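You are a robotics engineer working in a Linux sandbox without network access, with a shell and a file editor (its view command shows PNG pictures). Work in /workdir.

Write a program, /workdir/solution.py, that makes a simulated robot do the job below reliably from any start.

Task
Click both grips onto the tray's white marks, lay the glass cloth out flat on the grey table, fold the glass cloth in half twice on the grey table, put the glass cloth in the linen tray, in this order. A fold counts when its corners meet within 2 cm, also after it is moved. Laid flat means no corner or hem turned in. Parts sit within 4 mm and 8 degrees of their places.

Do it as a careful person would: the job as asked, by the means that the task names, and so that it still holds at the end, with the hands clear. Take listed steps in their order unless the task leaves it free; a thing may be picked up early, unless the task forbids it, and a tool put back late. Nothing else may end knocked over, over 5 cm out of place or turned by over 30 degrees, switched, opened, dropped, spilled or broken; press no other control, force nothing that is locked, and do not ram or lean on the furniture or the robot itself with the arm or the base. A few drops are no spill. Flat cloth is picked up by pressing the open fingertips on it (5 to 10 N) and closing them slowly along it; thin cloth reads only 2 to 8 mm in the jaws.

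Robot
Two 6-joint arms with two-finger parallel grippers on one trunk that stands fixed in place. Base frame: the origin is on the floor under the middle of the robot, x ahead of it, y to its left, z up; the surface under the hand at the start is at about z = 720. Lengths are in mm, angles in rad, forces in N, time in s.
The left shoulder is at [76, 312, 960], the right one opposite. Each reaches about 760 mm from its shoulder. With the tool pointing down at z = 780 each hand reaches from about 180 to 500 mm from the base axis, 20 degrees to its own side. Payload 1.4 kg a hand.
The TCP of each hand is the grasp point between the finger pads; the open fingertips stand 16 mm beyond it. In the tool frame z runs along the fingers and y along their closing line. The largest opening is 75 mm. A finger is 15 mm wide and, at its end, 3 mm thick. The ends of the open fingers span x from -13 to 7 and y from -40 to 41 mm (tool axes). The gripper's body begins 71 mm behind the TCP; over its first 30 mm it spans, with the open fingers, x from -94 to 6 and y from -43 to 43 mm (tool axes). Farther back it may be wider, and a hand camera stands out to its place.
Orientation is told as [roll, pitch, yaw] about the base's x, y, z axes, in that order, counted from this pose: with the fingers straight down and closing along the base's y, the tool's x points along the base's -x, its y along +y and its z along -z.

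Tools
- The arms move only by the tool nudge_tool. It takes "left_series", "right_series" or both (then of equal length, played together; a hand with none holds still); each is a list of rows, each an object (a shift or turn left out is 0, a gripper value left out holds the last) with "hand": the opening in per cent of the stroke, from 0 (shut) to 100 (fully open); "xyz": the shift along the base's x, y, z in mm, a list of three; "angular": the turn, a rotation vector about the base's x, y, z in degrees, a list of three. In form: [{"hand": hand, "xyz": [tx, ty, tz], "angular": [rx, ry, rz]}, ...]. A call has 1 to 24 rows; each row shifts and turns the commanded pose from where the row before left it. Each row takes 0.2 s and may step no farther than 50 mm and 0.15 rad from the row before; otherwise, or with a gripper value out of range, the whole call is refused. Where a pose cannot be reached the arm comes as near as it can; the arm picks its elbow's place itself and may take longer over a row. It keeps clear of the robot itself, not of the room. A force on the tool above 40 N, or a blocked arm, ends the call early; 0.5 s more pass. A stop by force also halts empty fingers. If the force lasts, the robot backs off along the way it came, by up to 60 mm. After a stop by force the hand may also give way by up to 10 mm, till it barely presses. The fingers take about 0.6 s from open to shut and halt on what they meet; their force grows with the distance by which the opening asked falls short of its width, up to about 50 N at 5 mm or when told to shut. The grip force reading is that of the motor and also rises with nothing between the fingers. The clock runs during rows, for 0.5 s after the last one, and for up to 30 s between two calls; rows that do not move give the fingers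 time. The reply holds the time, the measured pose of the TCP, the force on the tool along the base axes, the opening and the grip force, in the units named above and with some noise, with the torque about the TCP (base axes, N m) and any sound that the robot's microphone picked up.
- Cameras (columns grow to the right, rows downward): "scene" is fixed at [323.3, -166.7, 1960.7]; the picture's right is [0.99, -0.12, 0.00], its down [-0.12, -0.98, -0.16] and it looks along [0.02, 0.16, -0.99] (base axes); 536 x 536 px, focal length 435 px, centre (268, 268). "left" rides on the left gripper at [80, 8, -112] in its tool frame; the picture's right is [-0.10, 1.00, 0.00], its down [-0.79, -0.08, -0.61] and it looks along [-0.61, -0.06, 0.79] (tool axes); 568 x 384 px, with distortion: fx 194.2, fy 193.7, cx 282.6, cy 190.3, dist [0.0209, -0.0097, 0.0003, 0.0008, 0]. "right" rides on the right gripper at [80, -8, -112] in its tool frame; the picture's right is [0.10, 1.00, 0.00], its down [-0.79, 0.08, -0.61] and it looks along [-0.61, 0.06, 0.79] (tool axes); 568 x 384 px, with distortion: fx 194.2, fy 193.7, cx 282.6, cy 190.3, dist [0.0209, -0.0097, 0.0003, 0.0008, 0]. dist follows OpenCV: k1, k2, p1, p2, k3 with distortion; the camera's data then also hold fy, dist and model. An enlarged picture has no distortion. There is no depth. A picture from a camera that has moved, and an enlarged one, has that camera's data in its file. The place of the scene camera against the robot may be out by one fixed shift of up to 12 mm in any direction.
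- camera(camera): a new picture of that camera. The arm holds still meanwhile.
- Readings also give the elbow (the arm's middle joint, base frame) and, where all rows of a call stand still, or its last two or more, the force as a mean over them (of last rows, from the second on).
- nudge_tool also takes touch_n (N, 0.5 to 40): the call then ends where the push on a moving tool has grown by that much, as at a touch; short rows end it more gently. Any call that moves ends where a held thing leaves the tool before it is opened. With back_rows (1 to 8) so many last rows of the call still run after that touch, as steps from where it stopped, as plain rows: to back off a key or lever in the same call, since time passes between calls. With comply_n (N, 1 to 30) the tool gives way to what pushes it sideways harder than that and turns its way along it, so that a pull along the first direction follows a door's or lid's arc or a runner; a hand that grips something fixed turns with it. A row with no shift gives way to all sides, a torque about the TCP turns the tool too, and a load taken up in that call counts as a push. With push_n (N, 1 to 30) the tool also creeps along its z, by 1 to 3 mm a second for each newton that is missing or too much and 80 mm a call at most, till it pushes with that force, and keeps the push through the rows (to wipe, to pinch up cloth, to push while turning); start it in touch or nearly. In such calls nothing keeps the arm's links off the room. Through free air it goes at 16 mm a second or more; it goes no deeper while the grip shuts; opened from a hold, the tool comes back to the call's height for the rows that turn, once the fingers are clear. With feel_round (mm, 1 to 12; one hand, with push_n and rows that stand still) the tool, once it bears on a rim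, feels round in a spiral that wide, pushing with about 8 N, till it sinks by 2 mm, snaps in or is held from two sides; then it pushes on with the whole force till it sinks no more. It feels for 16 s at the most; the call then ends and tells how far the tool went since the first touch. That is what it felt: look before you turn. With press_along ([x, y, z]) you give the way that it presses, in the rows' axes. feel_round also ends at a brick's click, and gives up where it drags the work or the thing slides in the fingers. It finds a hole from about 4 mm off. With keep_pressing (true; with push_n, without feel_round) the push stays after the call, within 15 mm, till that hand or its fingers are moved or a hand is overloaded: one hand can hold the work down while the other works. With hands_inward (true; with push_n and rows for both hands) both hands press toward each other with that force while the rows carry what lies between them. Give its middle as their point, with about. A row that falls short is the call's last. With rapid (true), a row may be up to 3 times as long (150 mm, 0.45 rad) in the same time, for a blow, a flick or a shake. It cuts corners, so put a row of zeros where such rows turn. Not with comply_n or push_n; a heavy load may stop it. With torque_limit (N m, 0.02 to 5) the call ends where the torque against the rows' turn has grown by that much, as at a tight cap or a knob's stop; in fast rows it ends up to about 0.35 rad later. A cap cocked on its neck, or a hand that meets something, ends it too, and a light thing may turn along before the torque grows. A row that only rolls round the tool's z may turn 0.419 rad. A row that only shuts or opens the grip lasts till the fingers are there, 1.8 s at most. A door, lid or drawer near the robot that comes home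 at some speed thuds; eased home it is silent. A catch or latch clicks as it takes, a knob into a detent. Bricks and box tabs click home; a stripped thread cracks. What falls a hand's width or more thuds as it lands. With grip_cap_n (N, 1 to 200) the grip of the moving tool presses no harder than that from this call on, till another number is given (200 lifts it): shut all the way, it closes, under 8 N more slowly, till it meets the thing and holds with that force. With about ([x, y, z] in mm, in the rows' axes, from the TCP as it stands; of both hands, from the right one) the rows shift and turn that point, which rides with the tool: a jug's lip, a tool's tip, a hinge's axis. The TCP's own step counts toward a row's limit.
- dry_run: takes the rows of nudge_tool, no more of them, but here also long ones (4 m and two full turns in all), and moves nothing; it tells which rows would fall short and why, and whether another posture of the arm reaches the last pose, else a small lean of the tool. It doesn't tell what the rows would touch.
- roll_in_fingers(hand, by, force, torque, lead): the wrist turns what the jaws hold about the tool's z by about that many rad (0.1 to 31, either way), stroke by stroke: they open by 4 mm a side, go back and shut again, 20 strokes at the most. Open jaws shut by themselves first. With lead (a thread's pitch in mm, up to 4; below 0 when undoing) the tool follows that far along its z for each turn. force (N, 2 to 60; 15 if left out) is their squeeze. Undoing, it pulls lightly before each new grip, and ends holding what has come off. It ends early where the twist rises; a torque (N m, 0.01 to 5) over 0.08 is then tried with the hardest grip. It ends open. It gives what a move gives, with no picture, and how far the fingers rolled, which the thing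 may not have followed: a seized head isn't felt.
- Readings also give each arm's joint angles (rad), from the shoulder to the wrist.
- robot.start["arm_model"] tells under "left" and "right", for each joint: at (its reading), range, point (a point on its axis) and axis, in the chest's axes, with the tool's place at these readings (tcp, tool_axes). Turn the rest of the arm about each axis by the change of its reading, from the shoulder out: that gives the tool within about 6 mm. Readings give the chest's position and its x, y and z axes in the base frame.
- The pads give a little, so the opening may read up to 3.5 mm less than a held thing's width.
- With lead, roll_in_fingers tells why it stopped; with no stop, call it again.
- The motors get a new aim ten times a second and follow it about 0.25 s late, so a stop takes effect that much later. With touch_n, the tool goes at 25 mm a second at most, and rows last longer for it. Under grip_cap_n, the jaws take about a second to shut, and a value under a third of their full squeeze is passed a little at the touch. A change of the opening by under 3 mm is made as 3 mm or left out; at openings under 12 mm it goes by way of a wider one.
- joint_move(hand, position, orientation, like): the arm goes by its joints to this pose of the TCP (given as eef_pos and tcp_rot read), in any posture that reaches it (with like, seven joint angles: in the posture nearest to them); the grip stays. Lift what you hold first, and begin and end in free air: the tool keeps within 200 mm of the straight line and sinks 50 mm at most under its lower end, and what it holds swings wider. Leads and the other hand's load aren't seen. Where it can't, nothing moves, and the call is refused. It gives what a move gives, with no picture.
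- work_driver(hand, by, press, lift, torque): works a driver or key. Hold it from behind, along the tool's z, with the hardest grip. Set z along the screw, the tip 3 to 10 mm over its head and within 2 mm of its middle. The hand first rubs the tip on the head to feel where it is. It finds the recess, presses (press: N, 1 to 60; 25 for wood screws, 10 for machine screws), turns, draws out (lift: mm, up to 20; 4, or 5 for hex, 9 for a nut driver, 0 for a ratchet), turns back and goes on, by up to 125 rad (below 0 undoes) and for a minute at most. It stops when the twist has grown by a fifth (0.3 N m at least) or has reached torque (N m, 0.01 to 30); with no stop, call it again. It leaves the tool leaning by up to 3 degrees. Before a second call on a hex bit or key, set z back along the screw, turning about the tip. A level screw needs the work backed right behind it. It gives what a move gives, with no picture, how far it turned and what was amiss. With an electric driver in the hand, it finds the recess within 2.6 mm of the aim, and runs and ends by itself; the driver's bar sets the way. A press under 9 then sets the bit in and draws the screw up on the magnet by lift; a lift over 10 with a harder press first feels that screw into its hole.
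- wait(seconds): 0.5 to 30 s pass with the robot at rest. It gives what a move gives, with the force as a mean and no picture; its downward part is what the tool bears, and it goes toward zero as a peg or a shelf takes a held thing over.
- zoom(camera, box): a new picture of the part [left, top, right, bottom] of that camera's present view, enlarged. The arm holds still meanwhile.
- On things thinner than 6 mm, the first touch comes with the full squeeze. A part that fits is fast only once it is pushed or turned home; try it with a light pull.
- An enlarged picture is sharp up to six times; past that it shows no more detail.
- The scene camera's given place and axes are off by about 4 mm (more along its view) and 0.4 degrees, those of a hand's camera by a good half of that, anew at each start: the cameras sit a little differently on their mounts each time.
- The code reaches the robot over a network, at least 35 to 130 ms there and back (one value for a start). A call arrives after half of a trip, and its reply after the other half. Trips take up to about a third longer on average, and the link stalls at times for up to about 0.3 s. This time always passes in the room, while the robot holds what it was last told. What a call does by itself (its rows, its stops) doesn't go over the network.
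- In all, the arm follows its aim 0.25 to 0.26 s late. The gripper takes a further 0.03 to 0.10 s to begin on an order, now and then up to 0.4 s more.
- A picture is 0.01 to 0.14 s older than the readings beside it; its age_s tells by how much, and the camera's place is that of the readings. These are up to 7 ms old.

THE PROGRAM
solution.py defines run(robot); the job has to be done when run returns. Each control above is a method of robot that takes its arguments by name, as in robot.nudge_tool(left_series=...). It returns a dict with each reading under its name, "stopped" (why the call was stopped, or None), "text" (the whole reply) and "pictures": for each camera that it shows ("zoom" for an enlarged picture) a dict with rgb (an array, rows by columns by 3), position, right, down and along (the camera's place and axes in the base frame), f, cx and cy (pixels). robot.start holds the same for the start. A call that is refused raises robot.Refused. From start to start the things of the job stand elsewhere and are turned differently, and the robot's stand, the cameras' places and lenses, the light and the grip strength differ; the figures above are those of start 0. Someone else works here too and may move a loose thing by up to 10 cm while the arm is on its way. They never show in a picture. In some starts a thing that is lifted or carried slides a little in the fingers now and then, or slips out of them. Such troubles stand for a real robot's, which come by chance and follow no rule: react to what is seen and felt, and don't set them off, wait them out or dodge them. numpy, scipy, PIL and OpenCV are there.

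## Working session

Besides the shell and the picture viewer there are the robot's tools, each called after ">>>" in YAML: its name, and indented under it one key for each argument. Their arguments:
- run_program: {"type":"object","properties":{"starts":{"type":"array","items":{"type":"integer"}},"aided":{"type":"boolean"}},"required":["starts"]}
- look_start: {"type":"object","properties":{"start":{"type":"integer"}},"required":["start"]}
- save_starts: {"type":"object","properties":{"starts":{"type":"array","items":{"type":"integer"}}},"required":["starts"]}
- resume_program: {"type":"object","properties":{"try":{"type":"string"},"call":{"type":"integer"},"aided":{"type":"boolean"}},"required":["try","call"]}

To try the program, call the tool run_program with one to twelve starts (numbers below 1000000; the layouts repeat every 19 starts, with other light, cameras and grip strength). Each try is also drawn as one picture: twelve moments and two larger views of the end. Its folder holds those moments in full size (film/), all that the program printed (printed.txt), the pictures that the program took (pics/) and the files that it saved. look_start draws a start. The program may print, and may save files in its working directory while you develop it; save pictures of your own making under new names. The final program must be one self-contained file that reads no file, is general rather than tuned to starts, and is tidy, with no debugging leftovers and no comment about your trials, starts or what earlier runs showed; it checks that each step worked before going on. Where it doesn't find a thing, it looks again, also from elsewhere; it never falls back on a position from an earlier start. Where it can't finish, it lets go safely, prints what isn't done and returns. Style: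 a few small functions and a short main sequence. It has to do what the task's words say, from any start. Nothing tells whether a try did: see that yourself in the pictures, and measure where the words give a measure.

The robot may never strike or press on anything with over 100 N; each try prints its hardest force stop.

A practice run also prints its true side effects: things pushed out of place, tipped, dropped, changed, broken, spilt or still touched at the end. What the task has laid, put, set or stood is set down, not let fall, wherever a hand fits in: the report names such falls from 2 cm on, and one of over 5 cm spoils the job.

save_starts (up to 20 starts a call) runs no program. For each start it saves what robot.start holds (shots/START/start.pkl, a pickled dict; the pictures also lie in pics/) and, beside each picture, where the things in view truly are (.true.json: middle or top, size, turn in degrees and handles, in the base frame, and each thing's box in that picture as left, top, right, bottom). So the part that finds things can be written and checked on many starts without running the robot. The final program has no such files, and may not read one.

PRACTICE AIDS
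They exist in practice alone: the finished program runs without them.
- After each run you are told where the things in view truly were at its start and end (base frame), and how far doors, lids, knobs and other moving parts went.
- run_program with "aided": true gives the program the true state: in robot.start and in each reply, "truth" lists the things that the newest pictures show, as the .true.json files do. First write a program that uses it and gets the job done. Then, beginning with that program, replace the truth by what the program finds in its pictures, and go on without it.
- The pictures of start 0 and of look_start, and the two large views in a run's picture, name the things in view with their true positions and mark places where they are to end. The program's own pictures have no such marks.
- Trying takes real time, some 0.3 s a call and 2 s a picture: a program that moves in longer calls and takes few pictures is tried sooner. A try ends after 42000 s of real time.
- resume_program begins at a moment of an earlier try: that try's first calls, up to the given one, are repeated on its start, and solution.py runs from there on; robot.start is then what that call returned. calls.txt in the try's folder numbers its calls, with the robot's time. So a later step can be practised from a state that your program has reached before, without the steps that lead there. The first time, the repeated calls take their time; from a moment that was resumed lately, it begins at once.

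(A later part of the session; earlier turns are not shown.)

View /workdir/m1.png

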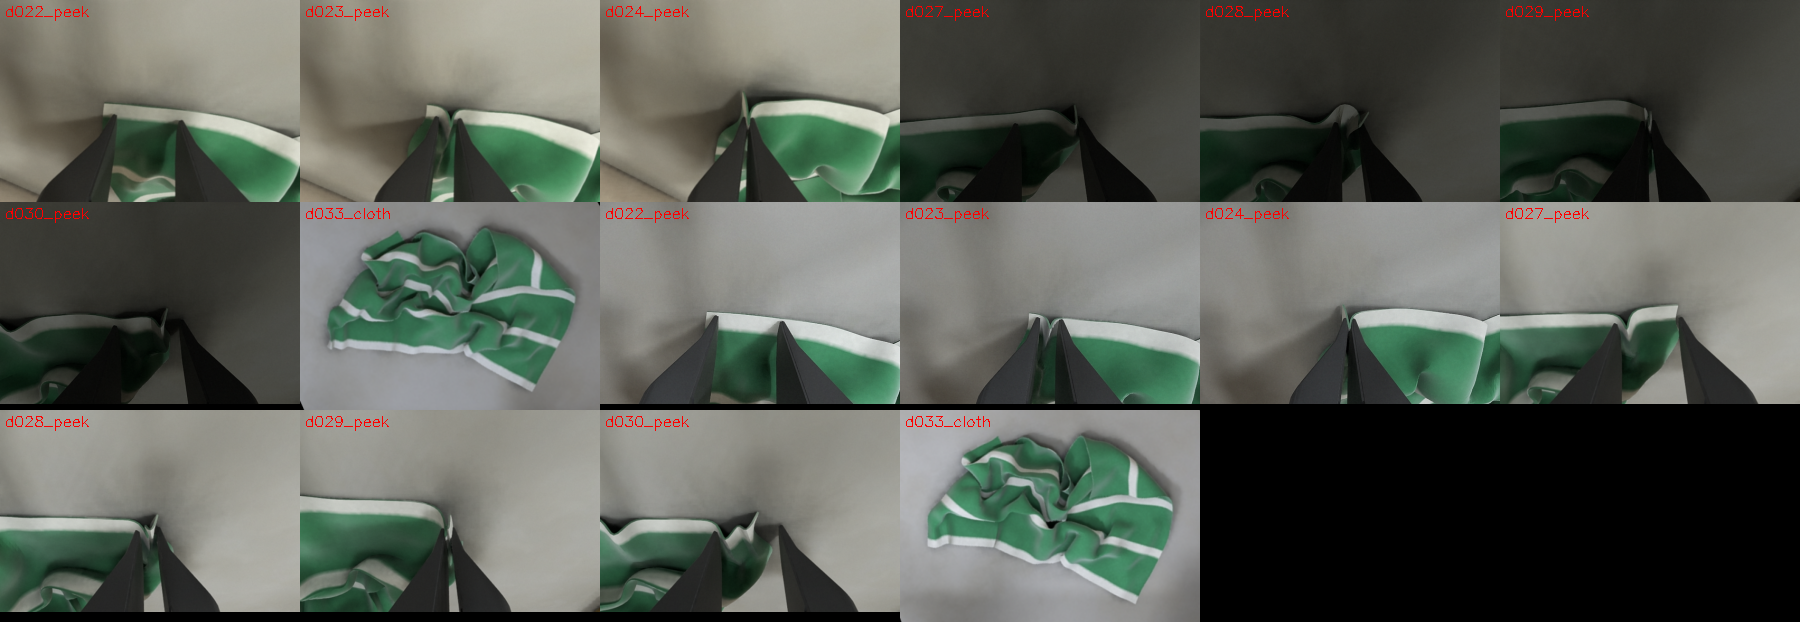

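View /workdir/m.png

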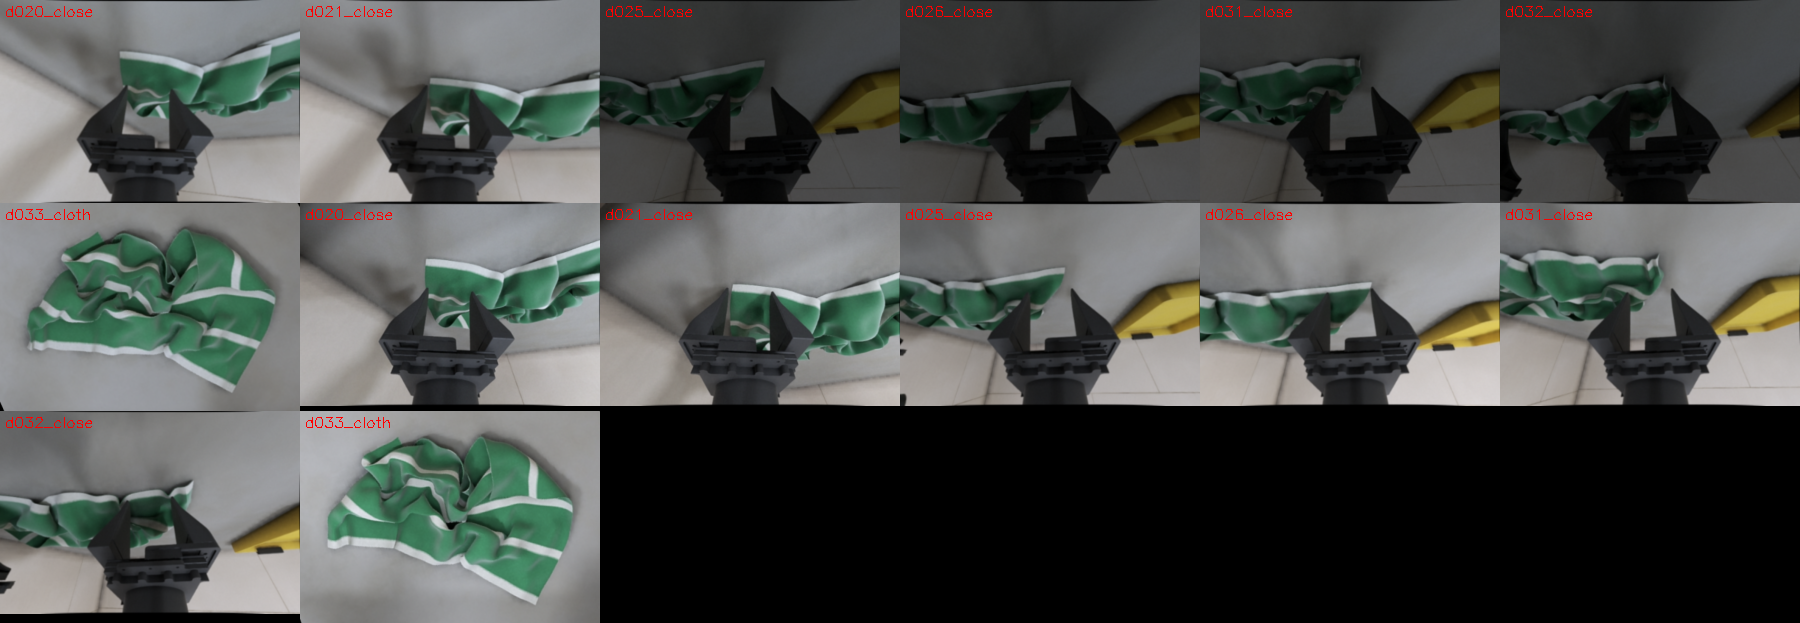

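```bash
cd /workdir && wc -l src/*.py && cat src/0_dev.py src/1_core.py
```

```text
   73 src/0_dev.py
  376 src/1_core.py
  140 src/2_vision.py
  272 src/3_tray.py
  108 src/4_see.py
  544 src/5_cloth.py
   93 src/6_main.py
 1606 total

# DEV-BEGIN
import pickle, time, builtins
LOG = open("log.txt", "a", buffering=1) if __name__ != "__main__" else None
def print(*a, **k):
    builtins.print(*a, **k, file=LOG)
def notes(reply):
    extra = [l for l in reply["text"].split("\n") if not l.startswith(("t:", "left_", "right_", "chest", "left joints allow", "right joints allow", "stops so far", "hardest press"))]
    if extra: print("   note:", reply["t"], [e[:150] for e in extra])

COUNT = [0]
def save(name, image):
    COUNT[0] += 1
    cv2.imwrite(f"d{COUNT[0]:03d}_{name}.png", np.clip(image[:, :, ::-1], 0, 255).astype(np.uint8))

def show_fit(rig, hand, view, points, change, after, fitted, seen, before):
    e = rig.error(hand, rig.joints(hand)); sd = np.sqrt(np.diag(after))
    print(f"   locate#{COUNT[0] + 1}", hand, "chg", change[:3], np.degrees(change[3:]), "err", e[:3], np.degrees(e[3:]), "sd", sd[:3], np.degrees(sd[3:]), "fit", fitted, "/", seen, "chi", round(change @ np.linalg.solve(before, change), 1))
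    im = view.image.copy()
    for q in view.pixels(points)[::3]:
        if 0 <= q[0] < im.shape[1] - 1 and 0 <= q[1] < im.shape[0] - 1: im[int(q[1] + 0.5), int(q[0] + 0.5)] = (255, 0, 0)
    save("loc_" + hand, im)

def show(rig, tag, hands=HANDS):
    for h in hands:
        print(f"{tag} t={rig.now['t']} {h}", rig.pose(h).pos, "lag", rig.read(h).pos - rig.aim[h].pos, np.degrees(turn_between(rig.aim[h].rot, rig.read(h).rot)), "F", np.array(rig.now[h + "_contact_force"]), "w", rig.width(h))

RIG = []
def true_things(rig, name):
    rig = rig or (RIG[0] if RIG else None)
    return [x for x in (getattr(rig, "truth", None) or []) if x["name"] == name]

def true_corners(rig):
    for t in true_things(rig, "glass cloth"):
        c = np.array(t["own_corners"])
        print("   TRUE cloth", c.astype(int).tolist(), t["lies_open"], t["top_z"], "01,12,23,30,02,13:", np.array([norm(c[i] - c[j]) for i, j in ((0, 1), (1, 2), (2, 3), (3, 0), (0, 2), (1, 3))]), {k: v for k, v in t.items() if k not in ("name", "centre", "corners", "own_corners", "top_z", "lies_open")})
< truncated lines 126-258 >
...ose.pos - np.array(points)).T, np.array(axes).T])

    def solve(self, pose, margin=0.0):
        """The joint angles that come nearest to a pose, and whether they reach it."""
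        low, high = self.low + margin * np.array([1, 1, 5, 1, 1, 1]), self.high - margin
        scale = np.repeat([1.0, 200.0], 3)
        joints = self.home.copy()
        for _ in range(25):
            now, slopes = self.forward(joints)
            miss, slopes = scale * np.r_[pose.pos - now.pos, turn_between(now.rot, pose.rot)], scale[:, None] * slopes
            if norm(miss) < 0.3:
                return joints, True
            step = np.linalg.solve(slopes.T @ slopes + 30 * np.eye(6), slopes.T @ miss)
            joints = np.clip(joints + step * min(1.0, 0.5 / np.abs(step).max()), low, high)
        return joints, False


class Calibration:
    """A Kalman filter for both arms' joint errors and the scene camera's shift."""

    FIRST = np.radians([0.7, 0.7, 1.0, 2.5, 2.0, 2.5])
    DRIFT = np.radians([0.25, 0.25, 0.35, 0.9, 0.6, 0.6])
    PLAY = np.radians([3.5, 2.0, 1.0])

    def __init__(self):
        self.state = np.zeros(15)
        self.spread = np.diag(np.r_[self.FIRST, self.FIRST, 9.0, 9.0, 1.5] ** 2)
        self.posture = {}

    @staticmethod
    def effect(hand, slopes):
        blocks = [slopes * (hand == other) for other in HANDS]
        return np.hstack(blocks + [np.eye(6, 3)])

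    def error(self, hand, slopes):
        return self.effect(hand, slopes) @ self.state

    def doubt(self, hand, joints, slopes):
        """The covariance of the error at a new posture."""
        share = min(1.0, 0.1 + norm(joints - self.posture.get(hand, joints)))
        self.posture[hand] = joints
        own = np.arange(6) + 6 * HANDS.index(hand)
        self.spread[own, own] += share * self.DRIFT ** 2
        effect = self.effect(hand, slopes)
        return effect @ self.spread @ effect.T

    def loosen(self, hand):
        """Allow for the play in a wrist that has been swung far round."""
        wrist = np.arange(3, 6) + 6 * HANDS.index(hand)
        self.spread[wrist, wrist] += self.PLAY ** 2

    def learn(self, hand, slopes, change, before, after):
        gain = self.spread @ self.effect(hand, slopes).T @ np.linalg.inv(before)
        self.state += gain @ change
        self.spread -= gain @ (before - after) @ gain.T


class Rig:
    """The robot with its commanded poses, its latest readings and its calibration."""

    def __init__(self, robot):
        self.robot, self.now = robot, robot.start
        RIG[:] = [self]  # DEV
        if "left_eef_pos" not in self.now:  # DEV
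            self.now = robot.wait(seconds=0.5)  # DEV
        if "scene" not in robot.start["pictures"]:  # DEV
            robot.start["pictures"]["scene"] = robot.camera(camera="scene")["pictures"]["scene"]  # DEV
        self.scene = View(robot.start["pictures"]["scene"])
        self.arms = {h: Arm(robot.start["arm_model"][h], np.array(self.now["chest position"])) for h in HANDS}
        self.aim = {h: self.read(h) for h in HANDS}
        self.trim = {h: np.zeros(6) for h in HANDS}  # what the joints' sag and friction take from a command just now
        self.jolted = set()  # hands whose command is not known well since a stop
        self.mount = {h: np.zeros(3) for h in HANDS}  # how far each camera sits off its given place, in tool axes
        self.clicks = 0
        self.calibration = Calibration()

    def read(self, hand):
        rot = Rotation.from_euler("xyz", self.now[hand + "_tcp_rot"]).as_matrix() @ TOOL_DOWN
        return Pose(np.array(self.now[hand + "_eef_pos"]), rot)

    def joints(self, hand):
        return np.array(self.now[hand + "_joint angles"])[self.arms[hand].real]

    def width(self, hand):
        return self.now[hand + "_grip_width"]

    def error(self, hand, joints):
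        return self.calibration.error(hand, self.arms[hand].forward(joints)[1])

    def pose(self, hand):
        """Where the tool truly is, as far as is known."""
        read, error = self.read(hand), self.error(hand, self.joints(hand))
        return Pose(read.pos + error[:3], turn(error[3:]) @ read.rot)

    def command(self, hand, pose, load=(0.0, 0.0, 0.0)):
        """The command that brings the tool truly to a pose, also where a load (N) acts on its fingertips."""
        arm = self.arms[hand]
        slopes = arm.forward(arm.solve(pose)[0])[1]
        torques = slopes.T @ np.r_[load, np.cross(-TIP * UP, load)] / 1000
        change = self.trim[hand] - self.calibration.error(hand, slopes) - slopes @ (torques / JOINT_STIFFNESS)
        return Pose(pose.pos + change[:3], turn(change[3:]) @ pose.rot)

    def reaches(self, hand, pose, load=(0.0, 0.0, 0.0)):
        goal = self.command(hand, pose, load)
        overhang = 42 * max(0.0, -goal.rot[0, 0]) + 105 * min(goal.rot[0, 2], 0.55)
        beside = abs((goal.pos + goal.rot @ (94, 0, -112))[1]) > 520  # the camera is past the trunk's end
        return (beside or goal.pos[0] - overhang > TRUNK) and self.arms[hand].solve(goal, 0.08)[1]

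    def play(self, rows, **options):
        """Send rows; a refusal, a stop, a slip or a row that falls short is trouble."""
        for first in range(0, len(next(iter(rows.values()))), 24):
            try:
                self.now = self.robot.nudge_tool(**{h + "_series": r[first:first + 24] for h, r in rows.items()}, **options)
            except self.robot.Refused as refusal:
                self.now = {**self.now, "stopped": f"refused: {refusal}", "text": ""}
            notes(self.now)  # DEV
            self.clicks += any(line.startswith("heard") and ("snap" in line or "click" in line) for line in self.now["text"].splitlines())
            if self.now["stopped"] or "out of reach" in self.now["text"]:
                self.aim.update({h: self.read(h) for h in rows})
                self.jolted.update(rows)
                raise Trouble(self.now["stopped"] or "a place is out of reach")

    def steer(self, paths, step=30.0, openings=(), **options):
        """Play paths of commanded poses, at most step mm a row, with an opening of the jaws for each pose if given."""
        rows = {h: [] for h in paths}
        for index, goals in enumerate(zip(*paths.values())):
            legs = {h: (goal.pos - self.aim[h].pos, turn_between(self.aim[h].rot, goal.rot)) for h, goal in zip(paths, goals)}
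            count = int(max(max(norm(shift) / step, norm(spin) / min(0.14, 0.006 * step)) for shift, spin in legs.values())) + 1
            jaws = {"hand": 100 * openings[index] / STROKE} if len(openings) else {}
            for hand, (shift, spin) in legs.items():
                rows[hand] += [{"xyz": (shift / count).tolist(), "angular": np.degrees(spin / count).tolist(), **jaws}] * count
            self.aim.update(zip(paths, goals))
        self.play(rows, **options)

    def move(self, paths, step=30.0, load=(0.0, 0.0, 0.0), **options):
        """Move hands together through true poses: one pose or a list of them for each."""
        paths = {h: [path] if isinstance(path, Pose) else path for h, path in paths.items()}
        self.steer({h: [self.command(h, pose, load) for pose in path] for h, path in paths.items()}, step, **options)

    def travel(self, goals):
        """Move hands through free air the way that their joints turn, rising or sinking evenly."""
        paths = {}
        for hand, goal in goals.items():
            arm, start = self.arms[hand], self.pose(hand)
            self.trim[hand] = np.zeros(6)
            if hand in self.jolted:
                self.jolted.remove(hand)
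                self.aim[hand] = self.read(hand)
            first, last = arm.solve(start)[0], arm.solve(goal)[0]
            between = {share: arm.forward(first + share * (last - first))[0] for share in (0.25, 0.5, 0.75)}
            paths[hand] = [Pose(at(pose.pos, start.pos[2] + share * (goal.pos - start.pos)[2]), pose.rot) for share, pose in between.items()] + [goal]
        self.move(paths, step=48)

    def settle(self, goals, within=1.0, tries=4):
        """Go to poses in free air and work off what the soft joints fall short of them."""
        self.move(goals, step=15)
        for _ in range(tries):
            misses = {h: np.r_[goal.pos - self.pose(h).pos, turn_between(self.pose(h).rot, goal.rot)] for h, goal in goals.items()}
            if all(norm(miss[:3]) < within and norm(miss[3:]) < 0.009 * within for miss in misses.values()):
                return
            for hand, miss in misses.items():
                self.trim[hand] += 0.9 * miss
            self.move(goals)

    def press(self, goals, force):
        """Bear down on what the tools rest on at these poses, without skidding."""
        self.move(goals, step=7, load=force * UP)

    def rests_at(self, hand, goal, fingers=2):
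        """Correct the calibration by a tool that rests at a goal's height, and on two fingers at its slope; gives by how much it was off."""
        joints, pose = self.joints(hand), self.pose(hand)
        slopes = self.arms[hand].forward(joints)[1]
        before = self.calibration.doubt(hand, joints, slopes)
        felt = np.array([np.r_[UP, 0, 0, 0], np.r_[0, 0, 0, np.cross(pose.rot[:, 1], UP)]])
        miss = np.array([goal.pos[2] - pose.pos[2], goal.rot[2, 1] - pose.rot[2, 1]])
        gain = before @ felt.T @ np.linalg.inv(felt @ before @ felt.T + np.diag([0.4, 0.002 if fingers == 2 else 1.0]) ** 2)
        self.calibration.learn(hand, slopes, gain @ miss, before, before - gain @ felt @ before)
        return miss

    def unload(self, hands):
        """Take the push off the tools, so that they cannot spring forward."""
        with suppress(Trouble):
            self.steer({h: [raised(self.read(h), 2)] for h in hands}, step=20)

    def jaws(self, hands, *openings, **options):
        self.play({h: [{"hand": 100 * mm / STROKE} for mm in openings] for h in hands}, **options)

    def enlarge(self, camera, view, centre, half):
        """An enlarged picture of a square on the table, of which a view shows the whole."""
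        corners = view.pixels([at(centre, TABLE) + 1.2 * half * heading(angle) for angle in range(0, 360, 30)])
        size = np.array(view.image.shape[1::-1])
        span = int(min(np.ptp(corners, axis=0).max(), size.min()))
        left, top = np.clip(corners.mean(0) - span / 2, 0, size - span).astype(int).tolist()
        reply = self.robot.zoom(camera=camera, box=[left, top, left + span, top + span])
        self.truth = reply.get("truth")  # DEV
        return View(reply["pictures"]["zoom"])

    def look(self, centre, half):
        return self.enlarge("scene", self.scene, centre, half)

    def placed(self, hand, view):
        """A picture of a hand's camera, placed where that camera truly is."""
        read = self.read(hand)
        view = view.moved(read.pos, np.r_[read.rot @ self.mount[hand], 0, 0, 0])
        return view.moved(read.pos, self.error(hand, self.joints(hand)))

    def glance(self, hand):
        reply = self.robot.camera(camera=hand)
        self.truth = reply.get("truth")  # DEV
        return self.placed(hand, View(reply["pictures"][hand]))

    def peer(self, hand, centre, half):
        return self.placed(hand, self.enlarge(hand, self.glance(hand), centre, half))

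    def sight_fingers(self, hand):
        """Learn how a camera sits on its hand from where it shows the tip of the shut fingers."""
        self.jaws([hand], 0)
        view, pose, steps = self.glance(hand), self.pose(hand), np.arange(-12, 12.1, 0.25)
        tip, across = pose.pos + pose.rot @ [5.0, 0.0, 15.3], pose.rot[:, 1]
        down = np.cross(unit(tip - view.centre), across)
        light = view.sample(tip + steps[:, None, None] * down + steps[None, :, None] * across).max(-1)
        dark = biggest(light < np.sqrt(np.percentile(light, 2) * np.median(light)))
        top = np.argmax(dark.sum(1) > 8)
        end = dark[top + 6:top + 18]
        print("   fingers", hand, steps[top], (end * steps).sum() / end.sum(), end.sum() / 48)  # DEV
        if abs(steps[top]) < 7 and 3.5 < end.sum() / 48 < 6.5:
            self.mount[hand] -= (steps[top] * down + (end * steps).sum() / end.sum() * across) @ pose.rot

    def locate(self, hand, outline, colour):
        """Correct the calibration by matching a hand's picture to a known outline; gives the corrected picture."""
        view, pose, joints = self.glance(hand), self.pose(hand), self.joints(hand)
        places, normals = borders(colour(view.image))
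        clear = clear_of_fingers(view, pose, self.width(hand), places)
        slopes = self.arms[hand].forward(joints)[1]
        before = self.calibration.doubt(hand, joints, slopes)
        points, tangents = outline(view)
        change, after, fitted = align(places[clear], normals[clear], lambda change: drawn(view.moved(pose.pos, change), points, tangents), before)
        show_fit(self, hand, view.moved(pose.pos, change), points, change, after, fitted, clear.sum(), before)  # DEV
        if fitted < 60 or change @ np.linalg.solve(before, change) > 45:
            raise Trouble("the hand camera does not see things where they were")
        self.calibration.learn(hand, slopes, change, before, after)
        return view.moved(pose.pos, change)


PARKED = {"left": Pose(np.array([170.0, 520.0, 960.0]), facing(30)), "right": Pose(np.array([130.0, -80.0, 1010.0]), facing(75, 14))}
LOOKOUT = {"right": Pose(np.array([310.0, -170.0, 1055.0]), facing(0, 15)), "left": Pose(np.array([310.0, 290.0, 1055.0]), facing(0, 15))}


def park(rig, hands=HANDS):
    """Take hands up and out of the scene camera's way."""
    poses = {h: rig.pose(h) for h in hands}
    with suppress(Trouble):
        rig.move({h: Pose(at(pose.pos, max(pose.pos[2], 830)), pose.rot) for h, pose in poses.items()}, step=40)
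    rig.travel({h: PARKED[h] for h in hands})


def let_go(rig, hands):
    """Open hands where they are, and park them."""
    opening = max(40, *(rig.width(h) for h in hands))
    for _ in range(4):
        rig.unload(hands)
        with suppress(Trouble):
            rig.jaws(hands, opening)
        if min(rig.width(h) for h in hands) > opening - 5:
            break
    park(rig, hands)


def search(rig, find, *args):
    """Let a function find its thing with the scene camera or else with a hand's, from high over the table."""
    for hand, lookout in LOOKOUT.items():
        with suppress(Trouble):
            return find(rig.look, *args)
        print("   SEARCH", find.__name__, hand)  # DEV
        rig.jaws([hand], STROKE)
        rig.travel({hand: lookout})
        view = rig.glance(hand)
        park(rig, [hand])
        with suppress(Trouble):
            return find(lambda centre, half: view, *args)
    return find(rig.look, *args)
```

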